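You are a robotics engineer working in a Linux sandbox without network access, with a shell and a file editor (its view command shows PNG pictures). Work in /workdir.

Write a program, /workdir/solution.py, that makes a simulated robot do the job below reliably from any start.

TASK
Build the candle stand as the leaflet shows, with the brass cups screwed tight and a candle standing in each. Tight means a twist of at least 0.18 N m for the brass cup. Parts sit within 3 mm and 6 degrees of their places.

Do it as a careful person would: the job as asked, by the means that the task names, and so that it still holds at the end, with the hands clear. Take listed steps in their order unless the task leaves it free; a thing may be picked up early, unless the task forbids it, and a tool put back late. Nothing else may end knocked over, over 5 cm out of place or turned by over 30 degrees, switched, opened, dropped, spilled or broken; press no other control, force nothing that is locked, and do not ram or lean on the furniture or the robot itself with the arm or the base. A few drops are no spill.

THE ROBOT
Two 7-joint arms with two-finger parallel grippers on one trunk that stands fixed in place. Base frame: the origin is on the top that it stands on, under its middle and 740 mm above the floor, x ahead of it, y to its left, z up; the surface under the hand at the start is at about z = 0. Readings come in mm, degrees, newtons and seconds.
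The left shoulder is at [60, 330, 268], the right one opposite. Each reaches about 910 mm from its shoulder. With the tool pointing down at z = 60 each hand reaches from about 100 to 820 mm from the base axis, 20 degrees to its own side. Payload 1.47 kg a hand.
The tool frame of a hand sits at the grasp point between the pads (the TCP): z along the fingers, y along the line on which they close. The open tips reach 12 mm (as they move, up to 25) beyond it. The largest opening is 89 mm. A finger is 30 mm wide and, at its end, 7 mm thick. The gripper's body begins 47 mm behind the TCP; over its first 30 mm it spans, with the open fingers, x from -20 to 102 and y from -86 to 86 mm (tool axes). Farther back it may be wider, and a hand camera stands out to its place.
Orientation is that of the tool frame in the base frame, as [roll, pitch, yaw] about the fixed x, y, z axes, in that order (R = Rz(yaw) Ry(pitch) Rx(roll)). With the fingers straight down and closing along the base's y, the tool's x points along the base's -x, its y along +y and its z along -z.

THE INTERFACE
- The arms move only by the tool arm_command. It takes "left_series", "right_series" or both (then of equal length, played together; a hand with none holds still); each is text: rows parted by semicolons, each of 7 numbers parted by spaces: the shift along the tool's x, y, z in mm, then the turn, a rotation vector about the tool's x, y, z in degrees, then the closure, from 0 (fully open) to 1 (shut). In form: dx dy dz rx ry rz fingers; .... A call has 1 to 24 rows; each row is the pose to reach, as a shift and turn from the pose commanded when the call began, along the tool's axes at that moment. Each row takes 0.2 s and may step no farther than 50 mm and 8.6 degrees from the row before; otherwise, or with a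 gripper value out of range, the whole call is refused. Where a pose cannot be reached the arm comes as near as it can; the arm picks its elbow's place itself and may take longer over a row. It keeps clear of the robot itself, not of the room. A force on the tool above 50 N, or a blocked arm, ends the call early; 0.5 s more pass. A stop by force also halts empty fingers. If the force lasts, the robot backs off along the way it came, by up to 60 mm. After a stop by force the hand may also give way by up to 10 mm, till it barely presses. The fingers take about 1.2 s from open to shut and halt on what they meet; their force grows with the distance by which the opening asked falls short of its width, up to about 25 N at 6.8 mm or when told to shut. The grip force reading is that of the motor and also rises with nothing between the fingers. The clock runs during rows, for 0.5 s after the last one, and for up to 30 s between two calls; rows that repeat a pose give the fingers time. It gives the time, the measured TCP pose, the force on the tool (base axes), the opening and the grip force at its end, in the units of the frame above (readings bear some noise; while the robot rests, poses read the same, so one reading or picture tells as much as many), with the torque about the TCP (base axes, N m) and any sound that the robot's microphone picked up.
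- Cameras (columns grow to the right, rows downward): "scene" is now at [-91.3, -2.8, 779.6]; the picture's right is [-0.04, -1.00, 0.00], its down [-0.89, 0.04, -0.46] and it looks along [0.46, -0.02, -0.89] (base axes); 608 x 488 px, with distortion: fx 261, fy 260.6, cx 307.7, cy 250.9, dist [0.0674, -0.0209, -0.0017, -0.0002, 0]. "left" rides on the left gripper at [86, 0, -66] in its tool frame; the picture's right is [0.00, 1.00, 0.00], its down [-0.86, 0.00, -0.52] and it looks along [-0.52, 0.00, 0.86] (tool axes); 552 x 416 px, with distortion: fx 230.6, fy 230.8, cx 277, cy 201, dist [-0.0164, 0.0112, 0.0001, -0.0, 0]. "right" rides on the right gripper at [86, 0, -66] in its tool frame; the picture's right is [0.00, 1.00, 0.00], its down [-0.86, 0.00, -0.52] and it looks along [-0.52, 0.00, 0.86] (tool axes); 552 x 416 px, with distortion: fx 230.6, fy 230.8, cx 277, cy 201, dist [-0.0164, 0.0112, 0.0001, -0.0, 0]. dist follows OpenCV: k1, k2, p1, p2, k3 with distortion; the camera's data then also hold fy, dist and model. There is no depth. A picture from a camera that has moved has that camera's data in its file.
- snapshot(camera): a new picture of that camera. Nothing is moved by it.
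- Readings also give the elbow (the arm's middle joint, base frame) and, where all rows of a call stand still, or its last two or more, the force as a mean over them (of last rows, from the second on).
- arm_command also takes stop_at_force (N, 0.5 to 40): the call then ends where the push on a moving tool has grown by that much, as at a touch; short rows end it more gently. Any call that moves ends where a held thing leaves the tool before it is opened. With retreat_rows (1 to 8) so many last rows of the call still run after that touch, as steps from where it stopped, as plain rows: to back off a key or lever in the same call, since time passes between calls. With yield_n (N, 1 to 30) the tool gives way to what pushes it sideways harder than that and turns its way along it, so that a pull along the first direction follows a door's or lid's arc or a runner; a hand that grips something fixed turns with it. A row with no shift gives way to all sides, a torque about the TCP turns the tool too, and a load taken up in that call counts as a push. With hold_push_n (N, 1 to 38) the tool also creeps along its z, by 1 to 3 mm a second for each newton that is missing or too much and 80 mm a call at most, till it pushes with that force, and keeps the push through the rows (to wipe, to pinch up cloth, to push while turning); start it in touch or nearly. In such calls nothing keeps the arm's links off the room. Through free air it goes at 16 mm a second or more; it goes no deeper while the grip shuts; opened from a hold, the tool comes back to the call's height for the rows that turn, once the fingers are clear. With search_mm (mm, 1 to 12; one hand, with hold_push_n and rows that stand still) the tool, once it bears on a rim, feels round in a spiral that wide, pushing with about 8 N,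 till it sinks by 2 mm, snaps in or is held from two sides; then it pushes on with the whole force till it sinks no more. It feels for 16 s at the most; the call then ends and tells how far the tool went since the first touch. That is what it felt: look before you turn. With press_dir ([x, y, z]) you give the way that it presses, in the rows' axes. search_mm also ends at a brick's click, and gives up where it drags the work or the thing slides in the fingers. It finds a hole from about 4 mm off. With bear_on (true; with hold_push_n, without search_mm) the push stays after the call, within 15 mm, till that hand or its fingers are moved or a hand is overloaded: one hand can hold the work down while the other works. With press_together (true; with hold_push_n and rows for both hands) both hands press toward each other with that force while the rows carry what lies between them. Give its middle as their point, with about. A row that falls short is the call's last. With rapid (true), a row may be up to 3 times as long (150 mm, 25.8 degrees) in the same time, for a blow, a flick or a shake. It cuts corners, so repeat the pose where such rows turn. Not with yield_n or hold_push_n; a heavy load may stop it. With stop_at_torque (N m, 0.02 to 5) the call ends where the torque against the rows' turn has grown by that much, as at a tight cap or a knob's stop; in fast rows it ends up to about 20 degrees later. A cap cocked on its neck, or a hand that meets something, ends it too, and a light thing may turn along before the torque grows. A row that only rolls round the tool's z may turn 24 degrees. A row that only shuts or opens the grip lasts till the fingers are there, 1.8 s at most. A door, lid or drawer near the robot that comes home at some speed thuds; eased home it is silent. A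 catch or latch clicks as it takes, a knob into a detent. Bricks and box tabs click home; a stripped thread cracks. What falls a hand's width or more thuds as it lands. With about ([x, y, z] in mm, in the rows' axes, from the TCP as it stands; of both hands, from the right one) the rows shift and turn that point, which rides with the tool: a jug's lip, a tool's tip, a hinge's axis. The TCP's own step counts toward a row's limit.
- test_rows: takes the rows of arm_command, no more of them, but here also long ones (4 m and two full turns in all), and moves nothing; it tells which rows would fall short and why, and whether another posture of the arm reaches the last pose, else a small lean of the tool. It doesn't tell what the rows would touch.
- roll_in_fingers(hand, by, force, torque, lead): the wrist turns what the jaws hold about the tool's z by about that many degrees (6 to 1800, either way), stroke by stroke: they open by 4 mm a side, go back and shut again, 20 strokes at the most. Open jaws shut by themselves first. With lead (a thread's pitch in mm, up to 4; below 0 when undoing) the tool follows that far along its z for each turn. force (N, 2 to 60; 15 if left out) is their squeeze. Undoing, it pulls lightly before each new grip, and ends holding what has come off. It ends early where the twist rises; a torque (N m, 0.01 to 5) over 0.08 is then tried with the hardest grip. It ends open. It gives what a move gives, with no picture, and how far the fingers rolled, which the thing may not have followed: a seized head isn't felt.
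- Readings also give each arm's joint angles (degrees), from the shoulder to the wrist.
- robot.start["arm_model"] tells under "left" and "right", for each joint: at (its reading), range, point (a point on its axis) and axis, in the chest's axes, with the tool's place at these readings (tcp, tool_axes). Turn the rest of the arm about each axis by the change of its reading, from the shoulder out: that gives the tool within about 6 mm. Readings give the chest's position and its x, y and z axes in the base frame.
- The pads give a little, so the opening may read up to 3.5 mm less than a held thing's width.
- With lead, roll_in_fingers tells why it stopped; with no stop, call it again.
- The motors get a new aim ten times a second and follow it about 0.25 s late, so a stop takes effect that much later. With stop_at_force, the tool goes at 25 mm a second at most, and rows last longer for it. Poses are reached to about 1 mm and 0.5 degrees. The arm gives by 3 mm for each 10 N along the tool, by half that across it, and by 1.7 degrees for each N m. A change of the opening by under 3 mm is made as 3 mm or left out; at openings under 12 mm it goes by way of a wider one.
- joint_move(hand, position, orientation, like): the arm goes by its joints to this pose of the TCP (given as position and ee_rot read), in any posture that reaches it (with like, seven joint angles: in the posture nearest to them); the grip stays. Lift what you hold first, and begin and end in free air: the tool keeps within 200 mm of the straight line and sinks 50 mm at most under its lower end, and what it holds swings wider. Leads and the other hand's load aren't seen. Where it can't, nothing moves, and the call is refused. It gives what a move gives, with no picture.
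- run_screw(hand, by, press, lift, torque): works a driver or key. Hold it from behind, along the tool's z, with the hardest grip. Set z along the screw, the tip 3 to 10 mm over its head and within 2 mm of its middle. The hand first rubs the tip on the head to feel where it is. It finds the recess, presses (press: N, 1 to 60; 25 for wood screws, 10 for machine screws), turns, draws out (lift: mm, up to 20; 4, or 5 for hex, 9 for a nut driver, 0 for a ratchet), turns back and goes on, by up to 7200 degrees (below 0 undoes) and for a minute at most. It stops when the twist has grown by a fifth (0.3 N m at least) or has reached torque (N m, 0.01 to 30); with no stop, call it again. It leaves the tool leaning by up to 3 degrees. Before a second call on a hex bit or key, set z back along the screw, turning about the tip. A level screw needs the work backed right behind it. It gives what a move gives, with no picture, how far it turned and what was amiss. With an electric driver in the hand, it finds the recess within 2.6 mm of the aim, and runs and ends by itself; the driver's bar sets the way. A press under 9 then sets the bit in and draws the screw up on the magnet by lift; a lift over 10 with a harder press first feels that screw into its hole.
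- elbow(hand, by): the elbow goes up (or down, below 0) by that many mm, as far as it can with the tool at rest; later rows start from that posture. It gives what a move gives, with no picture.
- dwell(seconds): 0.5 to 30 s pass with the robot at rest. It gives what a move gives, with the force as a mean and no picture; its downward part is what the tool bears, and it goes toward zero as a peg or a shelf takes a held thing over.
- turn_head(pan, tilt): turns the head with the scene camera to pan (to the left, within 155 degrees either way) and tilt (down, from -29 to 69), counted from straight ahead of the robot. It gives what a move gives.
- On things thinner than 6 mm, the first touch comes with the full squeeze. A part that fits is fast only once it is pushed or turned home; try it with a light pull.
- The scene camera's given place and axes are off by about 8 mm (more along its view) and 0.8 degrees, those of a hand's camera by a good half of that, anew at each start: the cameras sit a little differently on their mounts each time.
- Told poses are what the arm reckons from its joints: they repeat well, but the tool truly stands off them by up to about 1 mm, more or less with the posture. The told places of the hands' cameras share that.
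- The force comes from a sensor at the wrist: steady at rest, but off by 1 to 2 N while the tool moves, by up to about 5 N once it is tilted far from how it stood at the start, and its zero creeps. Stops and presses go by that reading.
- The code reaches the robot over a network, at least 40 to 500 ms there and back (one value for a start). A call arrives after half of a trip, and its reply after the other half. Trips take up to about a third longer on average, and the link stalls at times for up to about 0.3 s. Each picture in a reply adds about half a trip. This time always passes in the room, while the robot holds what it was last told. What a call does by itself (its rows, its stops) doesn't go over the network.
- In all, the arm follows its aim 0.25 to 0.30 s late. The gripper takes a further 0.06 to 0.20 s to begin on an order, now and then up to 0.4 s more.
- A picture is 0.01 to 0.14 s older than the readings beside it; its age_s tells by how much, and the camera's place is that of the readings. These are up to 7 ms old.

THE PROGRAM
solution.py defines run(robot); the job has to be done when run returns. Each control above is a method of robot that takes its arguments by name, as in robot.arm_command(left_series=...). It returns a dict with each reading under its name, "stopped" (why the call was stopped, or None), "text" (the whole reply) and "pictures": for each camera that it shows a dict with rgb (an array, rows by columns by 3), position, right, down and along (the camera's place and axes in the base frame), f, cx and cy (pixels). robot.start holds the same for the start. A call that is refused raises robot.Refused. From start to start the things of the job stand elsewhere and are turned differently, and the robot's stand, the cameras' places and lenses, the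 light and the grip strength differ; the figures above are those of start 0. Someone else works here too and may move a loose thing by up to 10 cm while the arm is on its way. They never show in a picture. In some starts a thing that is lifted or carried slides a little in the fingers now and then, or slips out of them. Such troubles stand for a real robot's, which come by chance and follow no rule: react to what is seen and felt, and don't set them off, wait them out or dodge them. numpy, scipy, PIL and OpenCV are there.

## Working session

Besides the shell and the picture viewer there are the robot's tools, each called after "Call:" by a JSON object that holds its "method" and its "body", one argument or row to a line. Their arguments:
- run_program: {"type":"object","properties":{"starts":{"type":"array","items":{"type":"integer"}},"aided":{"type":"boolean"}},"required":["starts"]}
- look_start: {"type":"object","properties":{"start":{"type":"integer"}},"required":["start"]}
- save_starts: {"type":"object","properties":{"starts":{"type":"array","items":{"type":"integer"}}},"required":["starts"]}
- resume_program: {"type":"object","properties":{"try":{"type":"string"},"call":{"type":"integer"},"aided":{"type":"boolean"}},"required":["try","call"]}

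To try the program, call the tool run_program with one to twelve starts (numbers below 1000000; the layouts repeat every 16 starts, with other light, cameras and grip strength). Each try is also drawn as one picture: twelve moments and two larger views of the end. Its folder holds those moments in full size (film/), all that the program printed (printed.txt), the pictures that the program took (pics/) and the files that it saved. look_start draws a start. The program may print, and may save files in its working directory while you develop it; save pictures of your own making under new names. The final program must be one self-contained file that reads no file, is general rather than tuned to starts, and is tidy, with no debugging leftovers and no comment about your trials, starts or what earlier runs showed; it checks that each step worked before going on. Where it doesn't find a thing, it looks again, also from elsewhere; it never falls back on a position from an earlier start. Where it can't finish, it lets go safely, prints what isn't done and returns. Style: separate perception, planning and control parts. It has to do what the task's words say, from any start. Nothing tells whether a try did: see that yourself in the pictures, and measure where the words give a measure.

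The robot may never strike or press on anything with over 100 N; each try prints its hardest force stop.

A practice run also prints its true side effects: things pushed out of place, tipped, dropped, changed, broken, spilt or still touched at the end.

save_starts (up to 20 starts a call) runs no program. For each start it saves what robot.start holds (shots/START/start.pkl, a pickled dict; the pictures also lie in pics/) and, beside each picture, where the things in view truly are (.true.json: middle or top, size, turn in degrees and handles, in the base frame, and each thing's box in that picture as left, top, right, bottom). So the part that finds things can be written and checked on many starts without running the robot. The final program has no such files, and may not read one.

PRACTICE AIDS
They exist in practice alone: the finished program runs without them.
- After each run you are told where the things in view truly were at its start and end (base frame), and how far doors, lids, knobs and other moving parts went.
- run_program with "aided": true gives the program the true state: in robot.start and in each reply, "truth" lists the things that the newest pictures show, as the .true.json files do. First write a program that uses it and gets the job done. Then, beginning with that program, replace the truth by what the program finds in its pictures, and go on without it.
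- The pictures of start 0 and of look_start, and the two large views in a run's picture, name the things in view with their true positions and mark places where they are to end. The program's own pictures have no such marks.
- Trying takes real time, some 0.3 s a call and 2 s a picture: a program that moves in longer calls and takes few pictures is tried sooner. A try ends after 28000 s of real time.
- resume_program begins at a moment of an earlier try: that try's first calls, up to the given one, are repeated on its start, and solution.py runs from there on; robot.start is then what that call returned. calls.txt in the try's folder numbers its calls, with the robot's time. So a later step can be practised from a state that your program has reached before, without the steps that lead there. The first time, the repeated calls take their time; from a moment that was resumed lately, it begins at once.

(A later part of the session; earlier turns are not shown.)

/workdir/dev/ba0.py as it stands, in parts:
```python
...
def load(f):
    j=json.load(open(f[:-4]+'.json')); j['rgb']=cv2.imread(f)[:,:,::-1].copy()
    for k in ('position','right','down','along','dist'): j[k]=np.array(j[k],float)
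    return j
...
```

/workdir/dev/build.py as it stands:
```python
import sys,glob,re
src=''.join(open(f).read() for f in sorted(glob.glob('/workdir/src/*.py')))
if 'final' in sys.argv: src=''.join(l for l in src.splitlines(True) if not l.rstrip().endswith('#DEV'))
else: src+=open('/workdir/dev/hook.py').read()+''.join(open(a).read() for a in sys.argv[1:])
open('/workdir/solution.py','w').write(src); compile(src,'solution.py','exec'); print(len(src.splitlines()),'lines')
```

Call:
{"method": "run_program", "body": {
  "starts": [76,77,78,79,80,81,82,83,84,85,86,87]
}}

```text
start 76: the program ran to its end; ended at 693 s after 449 calls; force stops 0; side effects: none; picture: runs/018_start76/film.png
truly, at the start (base frame, mm): candle stand base middle [268.0, 49.0, 83.0], turned 70.0 degrees; pine knob middle [406.0, 212.0, 26.0], turned -54.0 degrees; white ball middle [502.0, -104.0, 27.0], turned 44.0 degrees; pine knob middle [422.0, 327.0, 26.0], turned 106.0 degrees; grey disc middle [264.0, -306.0, 19.0], turned -170.0 degrees; white ball middle [406.0, -222.0, 27.0], turned 70.0 degrees; grey disc middle [227.0, 411.0, 19.0], turned -14.0 degrees; pine knob middle [151.0, 250.0, 17.0], turned 120.0 degrees; white ball middle [88.0, -51.0, 18.0], turned -67.0 degrees; red candle middle [512.0, -196.0, 68.0], turned -90.0 degrees; red candle middle [512.0, -256.0, 68.0], turned -90.0 degrees; red candle middle [512.0, -316.0, 68.0], turned -90.0 degrees; brass cup middle [421.0, -65.0, 27.0], turned -89.0 degrees; brass cup middle [473.0, 164.0, 27.0], turned -19.0 degrees; brass cup middle [491.0, 7.0, 27.0], turned 40.0 degrees; candle stand work board middle [391.0, 33.0, 15.0], turned -90.0 degrees
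truly, at the end (base frame, mm): candle stand base middle [268.0, 49.0, 83.0], turned 69.0 degrees; pine knob middle [304.0, 142.0, 54.0], turned -66.0 degrees; white ball middle [233.0, -44.0, 89.0], turned 34.0 degrees; pine knob middle [233.0, -45.0, 54.0], turned 47.0 degrees; grey disc middle [268.0, 49.0, 81.0], turned -120.0 degrees; white ball middle [304.0, 142.0, 89.0], turned 94.0 degrees; grey disc middle [268.0, 50.0, 137.0], turned -94.0 degrees; pine knob middle [269.0, 49.0, 54.0], turned 132.0 degrees; white ball middle [269.0, 49.0, 109.0], turned -52.0 degrees; red candle middle [233.0, -44.0, 178.0], turned -81.0 degrees; red candle middle [303.0, 143.0, 178.0], turned -66.0 degrees; red candle middle [268.0, 49.0, 218.0], turned -36.0 degrees; brass cup middle [304.0, 143.0, 125.0], turned -67.0 degrees; brass cup middle [268.0, 49.0, 165.0], turned -77.0 degrees; brass cup middle [233.0, -44.0, 125.0], turned -10.0 degrees
The cup on the outer rod was tightened with 0.29 N m.
The cup on the outer rod was tightened with 0.31 N m.
The cup on the middle rod was tightened with 0.32 N m.
The candle stand is built.

start 77: the program ran to its end; ended at 792 s after 463 calls; force stops 0; side effects: none; picture: runs/018_start77/film.png
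truly, at the start (base frame, mm): candle stand base middle [238.0, -37.0, 83.0], turned 66.0 degrees; pine knob middle [497.0, 8.0, 26.0], turned 0.0 degrees; white ball middle [381.0, -44.0, 27.0], turned -83.0 degrees; pine knob middle [340.0, 355.0, 26.0], turned 129.0 degrees; grey disc middle [223.0, -398.0, 19.0], turned -30.0 degrees; white ball middle [359.0, -337.0, 27.0], turned 8.0 degrees; grey disc middle [55.0, 85.0, 10.0], turned -100.0 degrees; pine knob middle [255.0, 256.0, 26.0], turned 168.0 degrees; white ball middle [297.0, -422.0, 27.0], turned 77.0 degrees; red candle middle [509.0, -254.0, 68.0], turned -90.0 degrees; red candle middle [510.0, -314.0, 68.0], turned -90.0 degrees; red candle middle [510.0, -374.0, 68.0], turned -90.0 degrees; brass cup middle [450.0, -131.0, 27.0], turned -40.0 degrees; brass cup middle [541.0, -107.0, 27.0], turned -156.0 degrees; brass cup middle [535.0, 72.0, 27.0], turned 136.0 degrees; candle stand work board middle [389.0, -24.0, 15.0], turned -90.0 degrees
truly, at the end (base frame, mm): candle stand base middle [238.0, -39.0, 83.0], turned 89.0 degrees; pine knob middle [236.0, -139.0, 54.0], turned -11.0 degrees; white ball middle [236.0, -139.0, 89.0], turned -113.0 degrees; pine knob middle [239.0, 61.0, 54.0], turned 69.0 degrees; grey disc middle [237.0, -39.0, 137.0], turned 44.0 degrees; white ball middle [239.0, 61.0, 89.0], turned 64.0 degrees; grey disc middle [237.0, -39.0, 81.0], turned -80.0 degrees; pine knob middle [238.0, -39.0, 54.0], turned 107.0 degrees; white ball middle [238.0, -39.0, 109.0], turned 151.0 degrees; red candle middle [240.0, 61.0, 178.0], turned -76.0 degrees; red candle middle [238.0, -39.0, 218.0], turned -32.0 degrees; red candle middle [236.0, -139.0, 178.0],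 turned -1.0 degrees; brass cup middle [236.0, -139.0, 125.0], turned -87.0 degrees; brass cup middle [238.0, -39.0, 165.0], turned 81.0 degrees; brass cup middle [240.0, 61.0, 125.0], turned -117.0 degrees
The cup on the outer rod was tightened with 0.31 N m.
The cup on the outer rod was tightened with 0.30 N m.
The cup on the middle rod was tightened with 0.34 N m.
The candle stand is built.

start 78: the program ran to its end; ended at 902 s after 464 calls; force stops 0; side effects: none; picture: runs/018_start78/film.png
truly, at the start (base frame, mm): candle stand base middle [178.0, -32.0, 79.0], turned -90.0 degrees; pine knob middle [535.0, 120.0, 26.0], turned -40.0 degrees; white ball middle [354.0, -127.0, 27.0], turned 18.0 degrees; pine knob middle [400.0, 307.0, 26.0], turned 129.0 degrees; grey disc middle [307.0, -19.0, 19.0], turned -124.0 degrees; white ball middle [435.0, -348.0, 27.0], turned -90.0 degrees; grey disc middle [327.0, 170.0, 19.0], turned 47.0 degrees; pine knob middle [88.0, 119.0, 17.0], turned -4.0 degrees; white ball middle [334.0, 69.0, 27.0], turned 52.0 degrees; red candle middle [509.0, -259.0, 68.0], turned -90.0 degrees; red candle middle [508.0, -319.0, 68.0], turned -90.0 degrees; red candle middle [508.0, -379.0, 68.0], turned -90.0 degrees; brass cup middle [494.0, -4.0, 27.0], turned 179.0 degrees; brass cup middle [537.0, -70.0, 27.0], turned 119.0 degrees; brass cup middle [397.0, -48.0, 27.0], turned 97.0 degrees; candle stand work board middle [391.0, -28.0, 15.0], turned -90.0 degrees
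truly, at the end (base frame, mm): candle stand base middle [232.0, -32.0, 83.0], turned -90.0 degrees; pine knob middle [232.0, 68.0, 54.0], turned -40.0 degrees; white ball middle [231.0, -132.0, 89.0], turned 0.0 degrees; pine knob middle [231.0, -132.0, 54.0], turned 56.0 degrees; grey disc middle [232.0, -32.0, 137.0], turned -64.0 degrees; white ball middle [232.0, -33.0, 109.0], turned 121.0 degrees; grey disc middle [232.0, -32.0, 81.0], turned 49.0 degrees; pine knob middle [232.0, -33.0, 54.0], turned -3.0 degrees; white ball middle [232.0, 67.0, 89.0], turned 42.0 degrees; red candle middle [232.0, -132.0, 178.0], turned -91.0 degrees; red candle middle [232.0, -32.0, 218.0], turned -31.0 degrees; red candle middle [233.0, 68.0, 178.0], turned 14.0 degrees; brass cup middle [231.0, -132.0, 125.0], turned 133.0 degrees; brass cup middle [232.0, -32.0, 165.0], turned -5.0 degrees; brass cup middle [233.0, 68.0, 125.0], turned 82.0 degrees
The cup on the outer rod was tightened with 0.29 N m.
The cup on the outer rod was tightened with 0.29 N m.
The cup on the middle rod was tightened with 0.24 N m.
The candle stand is built.

start 79: the program ran to its end; ended at 901 s after 609 calls; force stops 0; side effects: none; picture: runs/018_start79/film.png
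truly, at the start (base frame, mm): candle stand base middle [316.0, -26.0, 83.0], turned -90.0 degrees; pine knob middle [513.0, -100.0, 26.0], turned -8.0 degrees; white ball middle [475.0, -189.0, 27.0], turned 174.0 degrees; pine knob middle [368.0, 317.0, 26.0], turned -164.0 degrees; grey disc middle [218.0, -339.0, 19.0], turned 41.0 degrees; white ball middle [561.0, -419.0, 27.0], turned -85.0 degrees; grey disc middle [313.0, 195.0, 19.0], turned 3.0 degrees; pine knob middle [154.0, 220.0, 17.0], turned 42.0 degrees; white ball middle [130.0, -87.0, 18.0], turned 23.0 degrees; red candle middle [507.0, -254.0, 68.0], turned -90.0 degrees; red candle middle [507.0, -314.0, 68.0], turned -90.0 degrees; red candle middle [507.0, -374.0, 68.0], turned -90.0 degrees; brass cup middle [496.0, 50.0, 27.0], turned -142.0 degrees; brass cup middle [397.0, 12.0, 27.0], turned -147.0 degrees; brass cup middle [444.0, -56.0, 27.0], turned 44.0 degrees; candle stand work board middle [387.0, -24.0, 15.0], turned -90.0 degrees
truly, at the end (base frame, mm): candle stand base middle [315.0, -27.0, 83.0], turned -89.0 degrees; pine knob middle [317.0, -127.0, 54.0], turned -33.0 degrees; white ball middle [312.0, 72.0, 89.0], turned -85.0 degrees; pine knob middle [313.0, 72.0, 54.0], turned 152.0 degrees; grey disc middle [314.0, -27.0, 137.0], turned 83.0 degrees; white ball middle [314.0, -27.0, 109.0], turned 37.0 degrees; grey disc middle [315.0, -27.0, 81.0], turned -12.0 degrees; pine knob middle [315.0, -27.0, 54.0], turned 26.0 degrees; white ball middle [317.0, -128.0, 89.0], turned 20.0 degrees; red candle middle [315.0, -27.0, 218.0], turned -59.0 degrees; red candle middle [313.0, 72.0, 178.0], turned 25.0 degrees; red candle middle [316.0, -127.0, 178.0],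 turned -3.0 degrees; brass cup middle [312.0, 73.0, 125.0], turned -173.0 degrees; brass cup middle [315.0, -27.0, 165.0], turned 151.0 degrees; brass cup middle [317.0, -127.0, 125.0], turned 18.0 degrees
The cup on the outer rod was tightened with 0.33 N m.
The cup on the outer rod was tightened with 0.32 N m.
The cup on the outer rod was tightened with 0.37 N m.
The cup on the middle rod was tightened with 0.32 N m.
The candle stand is built.

start 80: the program ran to its end; ended at 689 s after 468 calls; force stops 0; side effects: none; picture: runs/018_start80/film.png
truly, at the start (base frame, mm): candle stand base middle [306.0, 33.0, 83.0], turned -90.0 degrees; pine knob middle [441.0, 206.0, 26.0], turned 90.0 degrees; white ball middle [445.0, -123.0, 27.0], turned -44.0 degrees; pine knob middle [375.0, 378.0, 26.0], turned -29.0 degrees; grey disc middle [204.0, -231.0, 16.0], turned -90.0 degrees; white ball middle [375.0, -365.0, 27.0], turned 177.0 degrees; grey disc middle [279.0, 242.0, 19.0], turned 176.0 degrees; pine knob middle [163.0, -64.0, 17.0], turned 148.0 degrees; white ball middle [112.0, 86.0, 19.0], turned -120.0 degrees; red candle middle [509.0, -198.0, 68.0], turned -90.0 degrees; red candle middle [508.0, -258.0, 68.0], turned -90.0 degrees; red candle middle [508.0, -318.0, 68.0], turned -90.0 degrees; brass cup middle [423.0, 137.0, 27.0], turned 108.0 degrees; brass cup middle [485.0, 97.0, 27.0], turned 8.0 degrees; brass cup middle [513.0, 185.0, 27.0], turned -174.0 degrees; candle stand work board middle [391.0, 33.0, 15.0], turned -90.0 degrees
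truly, at the end (base frame, mm): candle stand base middle [306.0, 33.0, 83.0], turned -91.0 degrees; pine knob middle [305.0, -67.0, 54.0], turned 89.0 degrees; white ball middle [305.0, -67.0, 89.0], turned -16.0 degrees; pine knob middle [307.0, 33.0, 54.0], turned -77.0 degrees; grey disc middle [307.0, 33.0, 137.0], turned -136.0 degrees; white ball middle [308.0, 134.0, 89.0], turned -123.0 degrees; grey disc middle [306.0, 33.0, 81.0], turned 132.0 degrees; pine knob middle [308.0, 134.0, 54.0], turned 166.0 degrees; white ball middle [307.0, 33.0, 109.0], turned 148.0 degrees; red candle middle [305.0, -66.0, 178.0], turned -91.0 degrees; red candle middle [308.0, 133.0, 178.0], turned -77.0 degrees; red candle middle [306.0, 33.0, 218.0], turned -31.0 degrees; brass cup middle [305.0, -67.0, 125.0], turned 58.0 degrees; brass cup middle [308.0, 133.0, 125.0], turned -25.0 degrees; brass cup middle [306.0, 33.0, 165.0], turned -174.0 degrees
The cup on the outer rod was tightened with 0.33 N m.
The cup on the outer rod was tightened with 0.31 N m.
The cup on the middle rod was tightened with 0.33 N m.
The candle stand is built.

start 81: the program ran to its end; ended at 803 s after 512 calls; force stops 0; side effects: none; picture: runs/018_start81/film.png
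truly, at the start (base frame, mm): candle stand base middle [139.0, 16.0, 81.0], turned -107.0 degrees; pine knob middle [336.0, -111.0, 26.0], turned 5.0 degrees; white ball middle [431.0, -128.0, 27.0], turned 12.0 degrees; pine knob middle [352.0, 239.0, 26.0], turned 131.0 degrees; grey disc middle [243.0, -316.0, 19.0], turned 46.0 degrees; white ball middle [393.0, -270.0, 27.0], turned 170.0 degrees; pine knob middle [-22.0, 102.0, 17.0], turned 74.0 degrees; white ball middle [269.0, -93.0, 27.0], turned 18.0 degrees; red candle middle [457.0, -254.0, 68.0], turned -90.0 degrees; red candle middle [457.0, -314.0, 68.0], turned -90.0 degrees; red candle middle [457.0, -374.0, 68.0], turned -90.0 degrees; brass cup middle [374.0, 80.0, 27.0], turned -151.0 degrees; brass cup middle [419.0, 192.0, 27.0], turned 81.0 degrees; brass cup middle [433.0, -26.0, 27.0], turned 158.0 degrees; candle stand leaflet middle [632.0, -24.0, 133.0], turned -90.0 degrees; candle stand work board middle [337.0, -24.0, 15.0], turned -90.0 degrees
truly, at the end (base frame, mm): candle stand base middle [181.0, 17.0, 83.0], turned -95.0 degrees; pine knob middle [173.0, -83.0, 54.0], turned -4.0 degrees; white ball middle [190.0, 116.0, 89.0], turned 52.0 degrees; pine knob middle [190.0, 116.0, 54.0], turned 78.0 degrees; grey disc middle [182.0, 17.0, 81.0], turned 111.0 degrees; white ball middle [181.0, 16.0, 109.0], turned 72.0 degrees; grey disc middle [182.0, 17.0, 137.0], turned -40.0 degrees; pine knob middle [181.0, 16.0, 54.0], turned -131.0 degrees; white ball middle [173.0, -83.0, 89.0], turned -15.0 degrees; red candle middle [173.0, -83.0, 178.0], turned -65.0 degrees; red candle middle [181.0, 16.0, 218.0], turned -20.0 degrees; red candle middle [190.0, 116.0,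 178.0], turned 25.0 degrees; brass cup middle [190.0, 116.0, 125.0], turned -151.0 degrees; brass cup middle [181.0, 17.0, 165.0], turned 10.0 degrees; brass cup middle [173.0, -83.0, 125.0], turned 108.0 degrees
The cup on the outer rod was tightened with 0.31 N m.
The cup on the outer rod was tightened with 0.33 N m.
The cup on the middle rod was tightened with 0.29 N m.
The candle stand is built.

start 82: the program ran to its end; ended at 704 s after 434 calls; force stops 0; side effects: none; picture: runs/018_start82/film.png
truly, at the start (base frame, mm): candle stand base middle [302.0, -74.0, 83.0], turned -90.0 degrees; pine knob middle [396.0, 72.0, 26.0], turned 129.0 degrees; white ball middle [543.0, -94.0, 27.0], turned -160.0 degrees; pine knob middle [376.0, 189.0, 26.0], turned -16.0 degrees; grey disc middle [200.0, -61.0, 15.0], turned -112.0 degrees; white ball middle [352.0, -410.0, 27.0], turned 30.0 degrees; grey disc middle [304.0, 304.0, 19.0], turned -115.0 degrees; pine knob middle [248.0, 158.0, 26.0], turned -179.0 degrees; white ball middle [95.0, -244.0, 18.0], turned -172.0 degrees; red candle middle [507.0, -304.0, 68.0], turned -90.0 degrees; red candle middle [507.0, -364.0, 68.0], turned -90.0 degrees; red candle middle [507.0, -424.0, 68.0], turned -90.0 degrees; brass cup middle [504.0, -256.0, 27.0], turned 73.0 degrees; brass cup middle [510.0, 63.0, 27.0], turned 64.0 degrees; brass cup middle [434.0, -59.0, 27.0], turned 28.0 degrees; candle stand work board middle [387.0, -74.0, 15.0], turned -90.0 degrees
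truly, at the end (base frame, mm): candle stand base middle [302.0, -75.0, 83.0], turned -89.0 degrees; pine knob middle [303.0, -175.0, 54.0], turned 100.0 degrees; white ball middle [300.0, 24.0, 89.0], turned 81.0 degrees; pine knob middle [301.0, 24.0, 54.0], turned -34.0 degrees; grey disc middle [303.0, -75.0, 81.0], turned -174.0 degrees; white ball middle [304.0, -175.0, 89.0], turned 82.0 degrees; grey disc middle [302.0, -75.0, 137.0], turned -174.0 degrees; pine knob middle [303.0, -75.0, 54.0], turned 160.0 degrees; white ball middle [302.0, -76.0, 109.0], turned 158.0 degrees; red candle middle [303.0, -175.0, 178.0], turned -104.0 degrees; red candle middle [301.0, 24.0, 178.0], turned 9.0 degrees; red candle middle [303.0, -75.0, 218.0], turned -29.0 degrees; brass cup middle [302.0, -75.0, 165.0], turned 40.0 degrees; brass cup middle [301.0, 25.0, 125.0], turned 64.0 degrees; brass cup middle [303.0, -175.0, 125.0], turned -2.0 degrees
The cup on the outer rod was tightened with 0.33 N m.
The cup on the outer rod was tightened with 0.34 N m.
The cup on the middle rod was tightened with 0.37 N m.
The candle stand is built.

start 83: the program ran to its end; ended at 704 s after 439 calls; force stops 0; side effects: none; picture: runs/018_start83/film.png
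truly, at the start (base frame, mm): candle stand base middle [305.0, -105.0, 83.0], turned -7.0 degrees; pine knob middle [349.0, 187.0, 26.0], turned -61.0 degrees; white ball middle [473.0, -203.0, 27.0], turned 13.0 degrees; pine knob middle [375.0, 292.0, 26.0], turned 51.0 degrees; grey disc middle [205.0, -354.0, 17.0], turned 61.0 degrees; white ball middle [419.0, -403.0, 27.0], turned 9.0 degrees; grey disc middle [204.0, 47.0, 16.0], turned -61.0 degrees; pine knob middle [100.0, 43.0, 17.0], turned 153.0 degrees; white ball middle [303.0, -370.0, 27.0], turned -163.0 degrees; red candle middle [507.0, -254.0, 68.0], turned -90.0 degrees; red candle middle [507.0, -314.0, 68.0], turned -90.0 degrees; red candle middle [507.0, -374.0, 68.0], turned -90.0 degrees; brass cup middle [487.0, 115.0, 27.0], turned -167.0 degrees; brass cup middle [377.0, -212.0, 27.0], turned -111.0 degrees; brass cup middle [507.0, -84.0, 27.0], turned -128.0 degrees; candle stand work board middle [387.0, -24.0, 15.0], turned -90.0 degrees
truly, at the end (base frame, mm): candle stand base middle [306.0, -105.0, 83.0], turned -8.0 degrees; pine knob middle [404.0, -119.0, 54.0], turned -80.0 degrees; white ball middle [306.0, -104.0, 109.0], turned -20.0 degrees; pine knob middle [206.0, -91.0, 54.0], turned -17.0 degrees; grey disc middle [306.0, -105.0, 137.0], turned 104.0 degrees; white ball middle [405.0, -118.0, 89.0], turned 63.0 degrees; grey disc middle [305.0, -105.0, 81.0], turned -27.0 degrees; pine knob middle [305.0, -105.0, 54.0], turned 144.0 degrees; white ball middle [206.0, -91.0, 89.0], turned -91.0 degrees; red candle middle [405.0, -118.0, 178.0], turned -23.0 degrees; red candle middle [305.0, -105.0, 218.0], turned -53.0 degrees; red candle middle [206.0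, -91.0, 178.0], turned 7.0 degrees; brass cup middle [405.0, -118.0, 125.0], turned 157.0 degrees; brass cup middle [306.0, -105.0, 165.0], turned -121.0 degrees; brass cup middle [206.0, -92.0, 125.0], turned -167.0 degrees
The cup on the outer rod was tightened with 0.25 N m.
The cup on the outer rod was tightened with 0.29 N m.
The cup on the middle rod was tightened with 0.34 N m.
The candle stand is built.

start 84: the program ran to its end; ended at 751 s after 450 calls; force stops 0; side effects: none; picture: runs/018_start84/film.png
truly, at the start (base frame, mm): candle stand base middle [302.0, -124.0, 83.0], turned -90.0 degrees; pine knob middle [473.0, 27.0, 26.0], turned -50.0 degrees; white ball middle [433.0, -261.0, 27.0], turned -116.0 degrees; pine knob middle [483.0, 142.0, 26.0], turned 79.0 degrees; grey disc middle [120.0, -132.0, 10.0], turned 68.0 degrees; white ball middle [440.0, -396.0, 27.0], turned 11.0 degrees; grey disc middle [241.0, 252.0, 19.0], turned -176.0 degrees; pine knob middle [196.0, -92.0, 20.0], turned -117.0 degrees; white ball middle [305.0, -519.0, 27.0], turned -44.0 degrees; red candle middle [507.0, -354.0, 68.0], turned -90.0 degrees; red candle middle [507.0, -414.0, 68.0], turned -90.0 degrees; red candle middle [507.0, -474.0, 68.0], turned -90.0 degrees; brass cup middle [499.0, -108.0, 27.0], turned -100.0 degrees; brass cup middle [439.0, -45.0, 27.0], turned 81.0 degrees; brass cup middle [549.0, -246.0, 27.0], turned -98.0 degrees; candle stand work board middle [387.0, -124.0, 15.0], turned -90.0 degrees
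truly, at the end (base frame, mm): candle stand base middle [302.0, -124.0, 83.0], turned -90.0 degrees; pine knob middle [303.0, -24.0, 54.0], turned -55.0 degrees; white ball middle [303.0, -223.0, 89.0], turned -103.0 degrees; pine knob middle [302.0, -224.0, 54.0], turned 46.0 degrees; grey disc middle [302.0, -124.0, 81.0], turned 39.0 degrees; white ball middle [302.0, -123.0, 109.0], turned -149.0 degrees; grey disc middle [302.0, -123.0, 137.0], turned 155.0 degrees; pine knob middle [302.0, -124.0, 54.0], turned -8.0 degrees; white ball middle [303.0, -24.0, 89.0], turned 33.0 degrees; red candle middle [303.0, -223.0, 178.0], turned -30.0 degrees; red candle middle [302.0, -124.0, 218.0], turned -30.0 degrees; red candle middle [302.0, -24.0, 178.0], turned 1.0 degrees; brass cup middle [302.0, -24.0, 125.0], turned -116.0 degrees; brass cup middle [303.0, -224.0, 125.0], turned 48.0 degrees; brass cup middle [302.0, -124.0, 165.0], turned 121.0 degrees
The cup on the outer rod was tightened with 0.35 N m.
The cup on the outer rod was tightened with 0.32 N m.
The cup on the middle rod was tightened with 0.28 N m.
The candle stand is built.

start 85: the program ran to its end; ended at 817 s after 534 calls; force stops 0; side effects: none; picture: runs/018_start85/film.png
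truly, at the start (base frame, mm): candle stand base middle [238.0, -5.0, 83.0], turned 112.0 degrees; pine knob middle [463.0, 176.0, 26.0], turned 7.0 degrees; white ball middle [458.0, -23.0, 27.0], turned 157.0 degrees; pine knob middle [419.0, 277.0, 26.0], turned -102.0 degrees; grey disc middle [249.0, -292.0, 19.0], turned 61.0 degrees; white ball middle [552.0, -458.0, 27.0], turned 72.0 degrees; grey disc middle [144.0, 210.0, 10.0], turned -8.0 degrees; pine knob middle [199.0, 319.0, 21.0], turned 65.0 degrees; white ball middle [263.0, -417.0, 27.0], turned 162.0 degrees; red candle middle [507.0, -254.0, 68.0], turned -90.0 degrees; red candle middle [507.0, -314.0, 68.0], turned -90.0 degrees; red candle middle [507.0, -374.0, 68.0], turned -90.0 degrees; brass cup middle [526.0, -170.0, 27.0], turned -134.0 degrees; brass cup middle [482.0, 50.0, 27.0], turned -139.0 degrees; brass cup middle [530.0, -18.0, 27.0], turned -159.0 degrees; candle stand work board middle [387.0, -24.0, 15.0], turned -90.0 degrees
truly, at the end (base frame, mm): candle stand base middle [259.0, -9.0, 83.0], turned 93.0 degrees; pine knob middle [265.0, -109.0, 54.0], turned -46.0 degrees; white ball middle [264.0, -110.0, 89.0], turned 131.0 degrees; pine knob middle [253.0, 90.0, 54.0], turned -140.0 degrees; grey disc middle [258.0, -9.0, 81.0], turned 103.0 degrees; white ball middle [253.0, 90.0, 89.0], turned 149.0 degrees; grey disc middle [259.0, -10.0, 137.0], turned 15.0 degrees; pine knob middle [259.0, -10.0, 54.0], turned 60.0 degrees; white ball middle [259.0, -10.0, 109.0], turned -108.0 degrees; red candle middle [264.0, -109.0, 178.0], turned -86.0 degrees; red candle middle [258.0, -9.0, 218.0], turned -26.0 degrees; red candle middle [253.0, 90.0, 178.0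], turned 18.0 degrees; brass cup middle [259.0, -9.0, 165.0], turned -152.0 degrees; brass cup middle [265.0, -109.0, 125.0], turned 164.0 degrees; brass cup middle [253.0, 90.0, 125.0], turned 98.0 degrees
The cup on the outer rod was tightened with 0.33 N m.
The cup on the outer rod was tightened with 0.33 N m.
The cup on the middle rod was tightened with 0.34 N m.
The candle stand is built.

start 86: the program ran to its end; ended at 732 s after 462 calls; force stops 0; side effects: none; picture: runs/018_start86/film.png
truly, at the start (base frame, mm): candle stand base middle [194.0, 23.0, 81.0], turned 66.0 degrees; pine knob middle [472.0, 65.0, 26.0], turned 88.0 degrees; white ball middle [536.0, -90.0, 27.0], turned 100.0 degrees; pine knob middle [420.0, 270.0, 26.0], turned 24.0 degrees; grey disc middle [273.0, -359.0, 19.0], turned 105.0 degrees; white ball middle [476.0, -448.0, 27.0], turned -41.0 degrees; grey disc middle [300.0, 330.0, 19.0], turned 35.0 degrees; pine knob middle [223.0, 268.0, 26.0], turned 28.0 degrees; white ball middle [142.0, -198.0, 18.0], turned -170.0 degrees; red candle middle [514.0, -249.0, 68.0], turned -90.0 degrees; red candle middle [514.0, -309.0, 68.0], turned -90.0 degrees; red candle middle [515.0, -369.0, 68.0], turned -90.0 degrees; brass cup middle [416.0, 140.0, 27.0], turned -118.0 degrees; brass cup middle [393.0, -219.0, 27.0], turned 133.0 degrees; brass cup middle [525.0, -152.0, 27.0], turned 162.0 degrees; candle stand leaflet middle [682.0, -24.0, 133.0], turned -90.0 degrees
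truly, at the end (base frame, mm): candle stand base middle [241.0, 25.0, 83.0], turned 90.0 degrees; pine knob middle [241.0, -75.0, 54.0], turned 53.0 degrees; white ball middle [241.0, 125.0, 89.0], turned -167.0 degrees; pine knob middle [241.0, 125.0, 54.0], turned -13.0 degrees; grey disc middle [241.0, 25.0, 137.0], turned 167.0 degrees; white ball middle [242.0, -74.0, 89.0], turned 4.0 degrees; grey disc middle [242.0, 25.0, 81.0], turned -24.0 degrees; pine knob middle [241.0, 25.0, 54.0], turned -27.0 degrees; white ball middle [241.0, 25.0, 109.0], turned 169.0 degrees; red candle middle [242.0, -75.0, 178.0], turned -75.0 degrees; red candle middle [241.0, 25.0, 218.0], turned -29.0 degrees; red candle middle [241.0, 125.0, 178.0], turned 30.0 degrees; brass cup middle [241.0, 125.0, 125.0], turned -119.0 degrees; brass cup middle [242.0, -75.0, 125.0], turned 162.0 degrees; brass cup middle [241.0, 25.0, 165.0], turned 65.0 degrees
The cup on the outer rod was tightened with 0.32 N m.
The cup on the outer rod was tightened with 0.32 N m.
The cup on the middle rod was tightened with 0.31 N m.
The candle stand is built.

start 87: the program ran to its end; ended at 817 s after 448 calls; force stops 0; side effects: none; picture: runs/018_start87/film.png
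truly, at the start (base frame, mm): candle stand base middle [252.0, 76.0, 83.0], turned -90.0 degrees; pine knob middle [425.0, 155.0, 26.0], turned 6.0 degrees; white ball middle [447.0, -93.0, 27.0], turned 28.0 degrees; pine knob middle [374.0, 396.0, 26.0], turned 167.0 degrees; grey disc middle [103.0, 22.0, 10.0], turned 58.0 degrees; white ball middle [402.0, -207.0, 27.0], turned -21.0 degrees; grey disc middle [250.0, 337.0, 19.0], turned 149.0 degrees; pine knob middle [113.0, 180.0, 17.0], turned 66.0 degrees; white ball middle [62.0, -146.0, 18.0], turned 110.0 degrees; red candle middle [457.0, -154.0, 68.0], turned -90.0 degrees; red candle middle [457.0, -214.0, 68.0], turned -90.0 degrees; red candle middle [457.0, -274.0, 68.0], turned -90.0 degrees; brass cup middle [371.0, 251.0, 27.0], turned -158.0 degrees; brass cup middle [365.0, -36.0, 27.0], turned 163.0 degrees; brass cup middle [447.0, 94.0, 27.0], turned 42.0 degrees; candle stand work board middle [337.0, 76.0, 15.0], turned -90.0 degrees
truly, at the end (base frame, mm): candle stand base middle [252.0, 74.0, 83.0], turned -90.0 degrees; pine knob middle [251.0, -26.0, 54.0], turned -10.0 degrees; white ball middle [251.0, -26.0, 89.0], turned -4.0 degrees; pine knob middle [252.0, 174.0, 54.0], turned 97.0 degrees; grey disc middle [251.0, 73.0, 137.0], turned 72.0 degrees; white ball middle [252.0, 174.0, 89.0], turned 113.0 degrees; grey disc middle [252.0, 74.0, 81.0], turned 95.0 degrees; pine knob middle [252.0, 74.0, 54.0], turned 94.0 degrees; white ball middle [251.0, 74.0, 109.0], turned 49.0 degrees; red candle middle [251.0, -27.0, 178.0], turned -75.0 degrees; red candle middle [253.0, 173.0, 178.0], turned -61.0 degrees; red candle middle [252.0, 74.0, 218.0], turned -45.0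 degrees; brass cup middle [252.0, 74.0, 165.0], turned 155.0 degrees; brass cup middle [251.0, -26.0, 125.0], turned 162.0 degrees; brass cup middle [253.0, 174.0, 125.0], turned 83.0 degrees
The cup on the outer rod was tightened with 0.24 N m.
The cup on the outer rod was tightened with 0.26 N m.
The cup on the middle rod was tightened with 0.26 N m.
The candle stand is built.
```

```bash
cd /workdir; ls runs/018_start79/pics | wc -l; awk '{print $2,$4}' runs/018_start79/calls.txt | awk '{c=substr($2,1,4); if(c==p){n++}else{if(p)printf "%s%s@%d ",p,(n>1?"x"n:""),t; p=c;n=1;t=$1}} END{print ""}' | sed 's/arm_/A/g; s/snap/S/g; s/join/J/g; s/test/T/g' | fold -w 220 | tail -9; cat runs/018_start79/pics/$(ls runs/018_start79/pics | grep json | sed -n 70p) | cut -c1-600; ls runs/018_start79/film
```

```text
258
 A@93 J@95 T@95 S@95 A@97 S@97 Ax5@98 J@107 T@107 S@107 A@109 S@109 Ax2@112 S@114 Ax5@116 S@124 Ax2@125 J@128 T@128 S@128 A@131 S@131 Ax4@134 J@141 T@142 S@142 A@143 S@143 Ax6@146 S@157 Ax4@159 S@168 Ax3@172 S@175 A@178 
J@180 T@180 S@180 A@182 S@182 Ax4@186 J@193 T@193 S@193 A@195 S@195 Ax2@197 S@200 Ax10@201 S@213 Ax2@215 S@218 Ax7@219 S@228 A@229 J@234 A@235 J@237 T@237 S@237 A@239 S@239 Ax4@242 J@249 T@249 S@249 A@251 S@251 Ax3@253 S
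@257 Ax5@258 S@265 Ax2@266 J@271 T@271 S@271 A@273 S@273 Ax4@276 J@284 T@284 S@284 A@286 S@286 Ax2@287 S@290 Ax9@291 S@304 A@307 J@309 T@309 S@309 A@311 S@311 Ax4@314 J@322 T@322 S@322 A@323 S@323 Ax3@325 S@330 Ax7@331 S
@341 A@343 J@345 T@345 S@345 A@347 S@347 Ax4@350 J@356 T@356 S@356 A@357 S@357 Ax2@359 S@362 Ax3@363 S@366 A@368 J@370 T@370 S@370 A@372 S@372 Ax4@375 S@379 J@383 A@384 J@387 T@387 S@387 A@389 S@389 Ax4@393 J@399 T@399 S
@399 A@401 S@401 Ax3@404 S@410 Ax35@411 S@467 A@468 J@472 A@473 J@476 T@476 S@476 A@479 S@479 Ax4@482 J@488 T@488 S@488 A@490 S@490 Ax7@492 S@505 J@507 T@507 Ax7@512 J@525 T@525 S@525 A@527 S@527 Ax4@530 J@536 T@536 S@53
6 A@538 S@538 Ax6@541 S@551 J@554 T@554 Ax6@560 J@574 A@576 J@578 T@578 S@578 A@580 S@580 Ax4@583 J@589 T@589 S@589 A@591 S@591 Ax3@593 S@599 Ax28@601 S@650 Ax3@651 Jx2@657 S@660 J@662 S@662 J@665 S@665 J@668 S@668 J@670
 S@670 J@675 S@675 Jx2@677 S@679 J@681 S@681 J@683 S@684 J@687 S@687 J@689 S@689 J@694 S@694 Jx2@696 T@703 A@705 S@705 Ax23@706 S@727 Ax2@728 J@732 T@732 S@732 A@733 S@733 Ax4@737 J@743 T@743 S@743 A@744 S@744 Ax3@747 S@
752 Ax29@753 S@804 A@805 J@810 A@812 J@813 T@814 S@814 A@816 S@816 Ax4@820 J@826 T@826 S@826 A@828 S@828 Ax2@830 S@833 Ax3@835 S@838 A@841 J@843 T@843 S@843 A@845 S@845 Ax4@849 J@857 T@857 S@857 A@859 S@859 Ax2@861 S@864
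 Ax3@866 S@869 A@871 J@872 T@873 S@873 A@875 S@875 Ax4@879 J@886 T@886 S@886 A@889 S@889 Ax2@890 S@894 Ax3@896 S@899 
{"position": [506.3, -114.9, 295.3], "right": [-0.7067, -0.7075, 0.0005], "down": [-0.6048, 0.6045, 0.5184], "along": [-0.3671, 0.366, -0.8552], "f": 230.6, "cx": 277.0, "cy": 201.0, "fy": 230.8, "dist": [-0.0164, 0.0112, 0.0001, -0.0, 0], "model": "radial", "age_s": 0.039}
00_0s.png
01_40s.png
02_75s.png
03_117s.png
04_165s.png
05_209s.png
06_292s.png
07_362s.png
08_501s.png
09_695s.png
10_772s.png
11_901s.png
```

```bash
cd /workdir; python3 - <<'EOF'
import cv2,glob,numpy as np
ims=[]
for s in range(76,88):
    f=sorted(glob.glob(f'runs/018_start{s}/film/*.png'))
    im=cv2.imread(f'runs/018_start{s}/film.png')[400:600,960:1280]
    big=cv2.imread(f[-1]); ims.append((s,f[-1],big))
print([ (s,f.split('/')[-1],b.shape) for s,f,b in ims][:2], [x.split('/')[-1] for x in f])
EOF
```

```text
[(76, '11_693s.png', (400, 640, 3)), (77, '11_792s.png', (400, 640, 3))] ['00_0s.png', '01_38s.png', '02_75s.png', '03_112s.png', '04_141s.png', '05_202s.png', '06_254s.png', '07_352s.png', '08_441s.png', '09_606s.png', '10_712s.png', '11_817s.png']
```

```bash
cd /workdir; python3 - <<'EOF'
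import cv2,glob,numpy as np,json
r='runs/018_start79'
snaps=[l.split() for l in open(r+'/calls.txt') if 'snapshot' in l]
fs=sorted(f for f in glob.glob(r+'/pics/*.png') if not f.split('/')[-1].startswith('000'))
print(len(snaps),len(fs))
ims=[]
for s,f in zip(snaps,fs):
    t=float(s[1])
    if int(t) in (488,490,505,538,551,591,599,650,727):
        im=cv2.imread(f); im=np.clip(im*1.4,0,255).astype(np.uint8); im=cv2.resize(im,None,fx=.75,fy=.75,interpolation=cv2.INTER_AREA)
        cv2.putText(im,'%s t%.0f'%(f.split('/')[-1],t),(4,14),0,.5,(0,255,255)); ims.append(im); print(int(t),json.load(open(f[:-4]+'.json'))['position'])
while len(ims)%3: ims.append(0*ims[0])
cv2.imwrite('dev/v.png',np.vstack([np.hstack(ims[k:k+3]) for k in range(0,len(ims),3)]))
EOF
```

```text
126 126
488 [355.5, 149.1, 297.0]
490 [358.0, 148.7, 248.6]
505 [358.4, 144.6, 287.4]
538 [355.8, 148.2, 248.3]
551 [355.8, 147.2, 288.1]
591 [375.0, 14.2, 249.9]
599 [373.8, 14.4, 217.5]
650 [254.4, 9.8, 252.1]
727 [341.0, -6.5, 253.0]
```

View /workdir/dev/v.png

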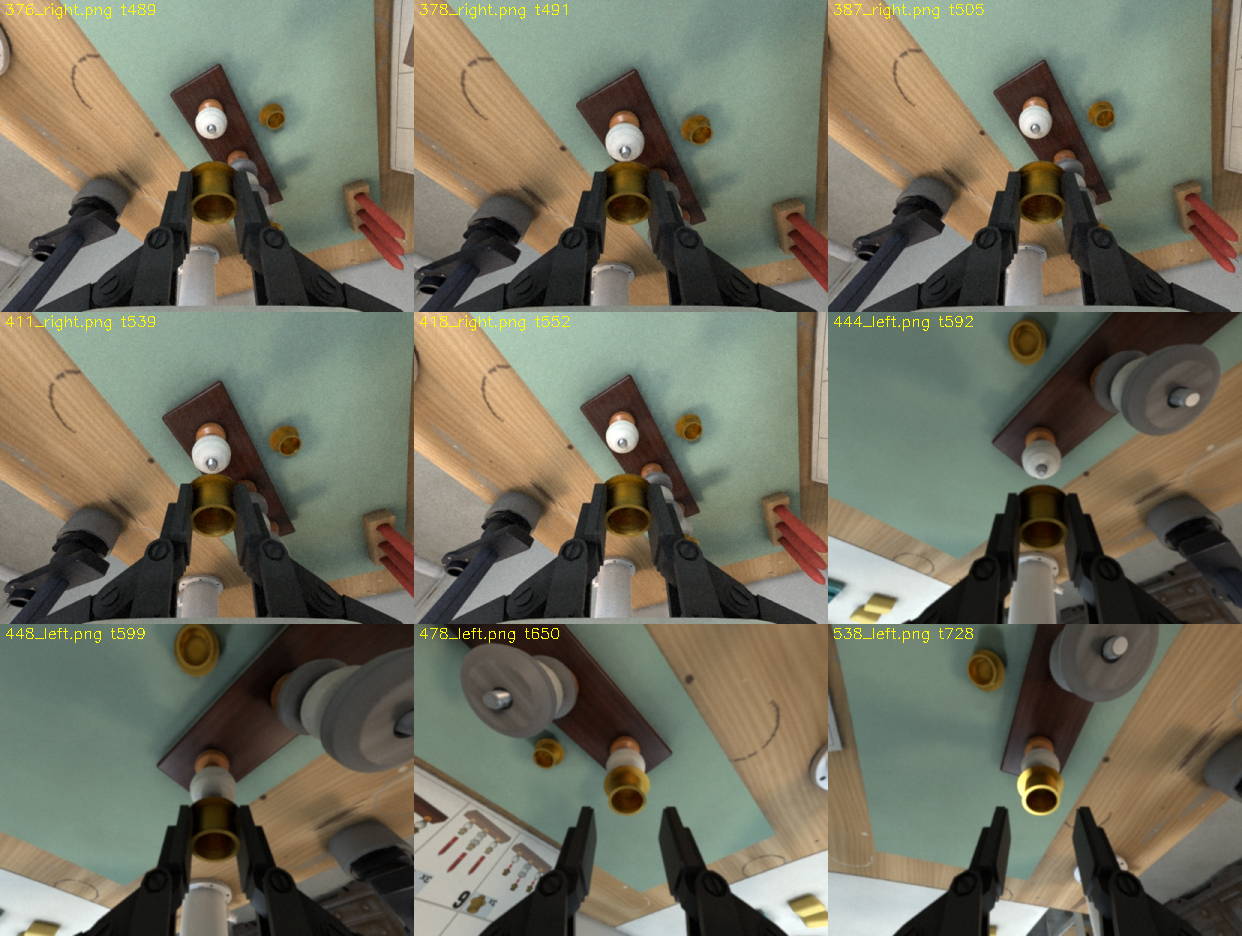

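```bash
cd /workdir; cp -r src src_018; python3 dev/build.py
```

```text
2459 lines
```

Call:
{"method": "run_program", "body": {
  "starts": [79,78,87],
  "aided": true
}}

```text
start 79: the program ran to its end; ended at 1075 s after 702 calls; force stops 0; side effects: none; picture: runs/019_start79/film.png
truly, at the start (base frame, mm): candle stand base middle [316.0, -26.0, 83.0], turned -90.0 degrees; pine knob middle [513.0, -100.0, 26.0], turned -8.0 degrees; white ball middle [475.0, -189.0, 27.0], turned 174.0 degrees; pine knob middle [368.0, 317.0, 26.0], turned -164.0 degrees; grey disc middle [218.0, -339.0, 19.0], turned 41.0 degrees; white ball middle [561.0, -419.0, 27.0], turned -85.0 degrees; grey disc middle [313.0, 195.0, 19.0], turned 3.0 degrees; pine knob middle [154.0, 220.0, 17.0], turned 42.0 degrees; white ball middle [130.0, -87.0, 18.0], turned 23.0 degrees; red candle middle [507.0, -254.0, 68.0], turned -90.0 degrees; red candle middle [507.0, -314.0, 68.0], turned -90.0 degrees; red candle middle [507.0, -374.0, 68.0], turned -90.0 degrees; brass cup middle [496.0, 50.0, 27.0], turned -142.0 degrees; brass cup middle [397.0, 12.0, 27.0], turned -147.0 degrees; brass cup middle [444.0, -56.0, 27.0], turned 44.0 degrees; candle stand work board middle [387.0, -24.0, 15.0], turned -90.0 degrees
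truly, at the end (base frame, mm): candle stand base middle [306.0, -36.0, 83.0], turned -88.0 degrees; pine knob middle [310.0, -135.0, 54.0], turned -27.0 degrees; white ball middle [303.0, 64.0, 89.0], turned -94.0 degrees; pine knob middle [303.0, 64.0, 54.0], turned 131.0 degrees; grey disc middle [306.0, -35.0, 137.0], turned 81.0 degrees; white ball middle [306.0, -36.0, 109.0], turned 37.0 degrees; grey disc middle [306.0, -36.0, 81.0], turned -13.0 degrees; pine knob middle [306.0, -35.0, 54.0], turned 28.0 degrees; white ball middle [311.0, -136.0, 89.0], turned 21.0 degrees; red candle middle [302.0, 64.0, 178.0], turned -73.0 degrees; red candle middle [306.0, -35.0, 218.0], turned -48.0 degrees; red candle middle [311.0, -135.0, 178.0], turned -13.0 degrees; brass cup middle [306.0, -36.0, 165.0], turned -162.0 degrees; brass cup middle [302.0, 64.0, 125.0], turned -94.0 degrees; brass cup middle [310.0, -135.0, 125.0], turned 30.0 degrees
The cup on the outer rod was tightened with 0.35 N m.
The cup on the outer rod was tightened with 0.31 N m.
The cup on the middle rod was tightened with 0.35 N m.
The candle stand is built.
t 1075 wall 2269 cpu 106|365 the right hand did not get through (None)|426 the right hand did not get through (None)|473 the right hand did not get through (None)|601 the right hand did not get through (None)|602 the right hand did not get through (None)|651 the right hand did not get through (None)|652 the right hand did not get through (None)|700 the right hand did not get through (None)|702 the right hand did not get through (None)|752 the right hand did not get through (None)|753 the right hand did not get through (None)|804 the cup has turned in the fingers

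start 78: the program ran to its end; ended at 894 s after 455 calls; force stops 0; side effects: none; picture: runs/019_start78/film.png
truly, at the start (base frame, mm): candle stand base middle [178.0, -32.0, 79.0], turned -90.0 degrees; pine knob middle [535.0, 120.0, 26.0], turned -40.0 degrees; white ball middle [354.0, -127.0, 27.0], turned 18.0 degrees; pine knob middle [400.0, 307.0, 26.0], turned 129.0 degrees; grey disc middle [307.0, -19.0, 19.0], turned -124.0 degrees; white ball middle [435.0, -348.0, 27.0], turned -90.0 degrees; grey disc middle [327.0, 170.0, 19.0], turned 47.0 degrees; pine knob middle [88.0, 119.0, 17.0], turned -4.0 degrees; white ball middle [334.0, 69.0, 27.0], turned 52.0 degrees; red candle middle [509.0, -259.0, 68.0], turned -90.0 degrees; red candle middle [508.0, -319.0, 68.0], turned -90.0 degrees; red candle middle [508.0, -379.0, 68.0], turned -90.0 degrees; brass cup middle [494.0, -4.0, 27.0], turned 179.0 degrees; brass cup middle [537.0, -70.0, 27.0], turned 119.0 degrees; brass cup middle [397.0, -48.0, 27.0], turned 97.0 degrees; candle stand work board middle [391.0, -28.0, 15.0], turned -90.0 degrees
truly, at the end (base frame, mm): candle stand base middle [231.0, -32.0, 83.0], turned -91.0 degrees; pine knob middle [232.0, 68.0, 54.0], turned 63.0 degrees; white ball middle [230.0, -132.0, 89.0], turned 1.0 degrees; pine knob middle [230.0, -132.0, 54.0], turned 57.0 degrees; grey disc middle [231.0, -33.0, 137.0], turned -65.0 degrees; white ball middle [231.0, -32.0, 109.0], turned 120.0 degrees; grey disc middle [231.0, -32.0, 81.0], turned 48.0 degrees; pine knob middle [232.0, -32.0, 54.0], turned -4.0 degrees; white ball middle [233.0, 68.0, 89.0], turned 37.0 degrees; red candle middle [230.0, -132.0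, 178.0], turned -91.0 degrees; red candle middle [232.0, -32.0, 218.0], turned -31.0 degrees; red candle middle [233.0, 68.0, 178.0], turned 14.0 degrees; brass cup middle [230.0, -132.0, 125.0], turned 134.0 degrees; brass cup middle [231.0, -32.0, 165.0], turned -4.0 degrees; brass cup middle [233.0, 68.0, 125.0], turned 97.0 degrees
The cup on the outer rod was tightened with 0.27 N m.
The cup on the outer rod was tightened with 0.25 N m.
The cup on the middle rod was tightened with 0.27 N m.
The candle stand is built.
t 893 wall 1704 cpu 63

start 87: the program ran to its end; ended at 837 s after 451 calls; force stops 0; side effects: none; picture: runs/019_start87/film.png
truly, at the start (base frame, mm): candle stand base middle [252.0, 76.0, 83.0], turned -90.0 degrees; pine knob middle [425.0, 155.0, 26.0], turned 6.0 degrees; white ball middle [447.0, -93.0, 27.0], turned 28.0 degrees; pine knob middle [374.0, 396.0, 26.0], turned 167.0 degrees; grey disc middle [103.0, 22.0, 10.0], turned 58.0 degrees; white ball middle [402.0, -207.0, 27.0], turned -21.0 degrees; grey disc middle [250.0, 337.0, 19.0], turned 149.0 degrees; pine knob middle [113.0, 180.0, 17.0], turned 66.0 degrees; white ball middle [62.0, -146.0, 18.0], turned 110.0 degrees; red candle middle [457.0, -154.0, 68.0], turned -90.0 degrees; red candle middle [457.0, -214.0, 68.0], turned -90.0 degrees; red candle middle [457.0, -274.0, 68.0], turned -90.0 degrees; brass cup middle [371.0, 251.0, 27.0], turned -158.0 degrees; brass cup middle [365.0, -36.0, 27.0], turned 163.0 degrees; brass cup middle [447.0, 94.0, 27.0], turned 42.0 degrees; candle stand work board middle [337.0, 76.0, 15.0], turned -90.0 degrees
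truly, at the end (base frame, mm): candle stand base middle [253.0, 74.0, 83.0], turned -90.0 degrees; pine knob middle [253.0, -26.0, 54.0], turned -12.0 degrees; white ball middle [252.0, -25.0, 89.0], turned -3.0 degrees; pine knob middle [254.0, 174.0, 54.0], turned 125.0 degrees; grey disc middle [253.0, 74.0, 137.0], turned 71.0 degrees; white ball middle [254.0, 174.0, 89.0], turned 113.0 degrees; grey disc middle [253.0, 74.0, 81.0], turned 97.0 degrees; pine knob middle [253.0, 74.0, 54.0], turned 93.0 degrees; white ball middle [253.0, 75.0, 109.0], turned 49.0 degrees; red candle middle [253.0, -26.0, 178.0], turned -75.0 degrees; red candle middle [254.0, 174.0, 178.0], turned -61.0 degrees; red candle middle [253.0, 75.0, 218.0], turned -45.0 degrees; brass cup middle [253.0, 74.0, 165.0], turned 140.0 degrees; brass cup middle [252.0, -26.0, 125.0], turned 163.0 degrees; brass cup middle [254.0, 174.0, 125.0], turned 42.0 degrees
The cup on the outer rod was tightened with 0.25 N m.
The cup on the outer rod was tightened with 0.25 N m.
The cup on the middle rod was tightened with 0.30 N m.
The candle stand is built.
t 837 wall 1631 cpu 73|120 the knob is not where it was
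```

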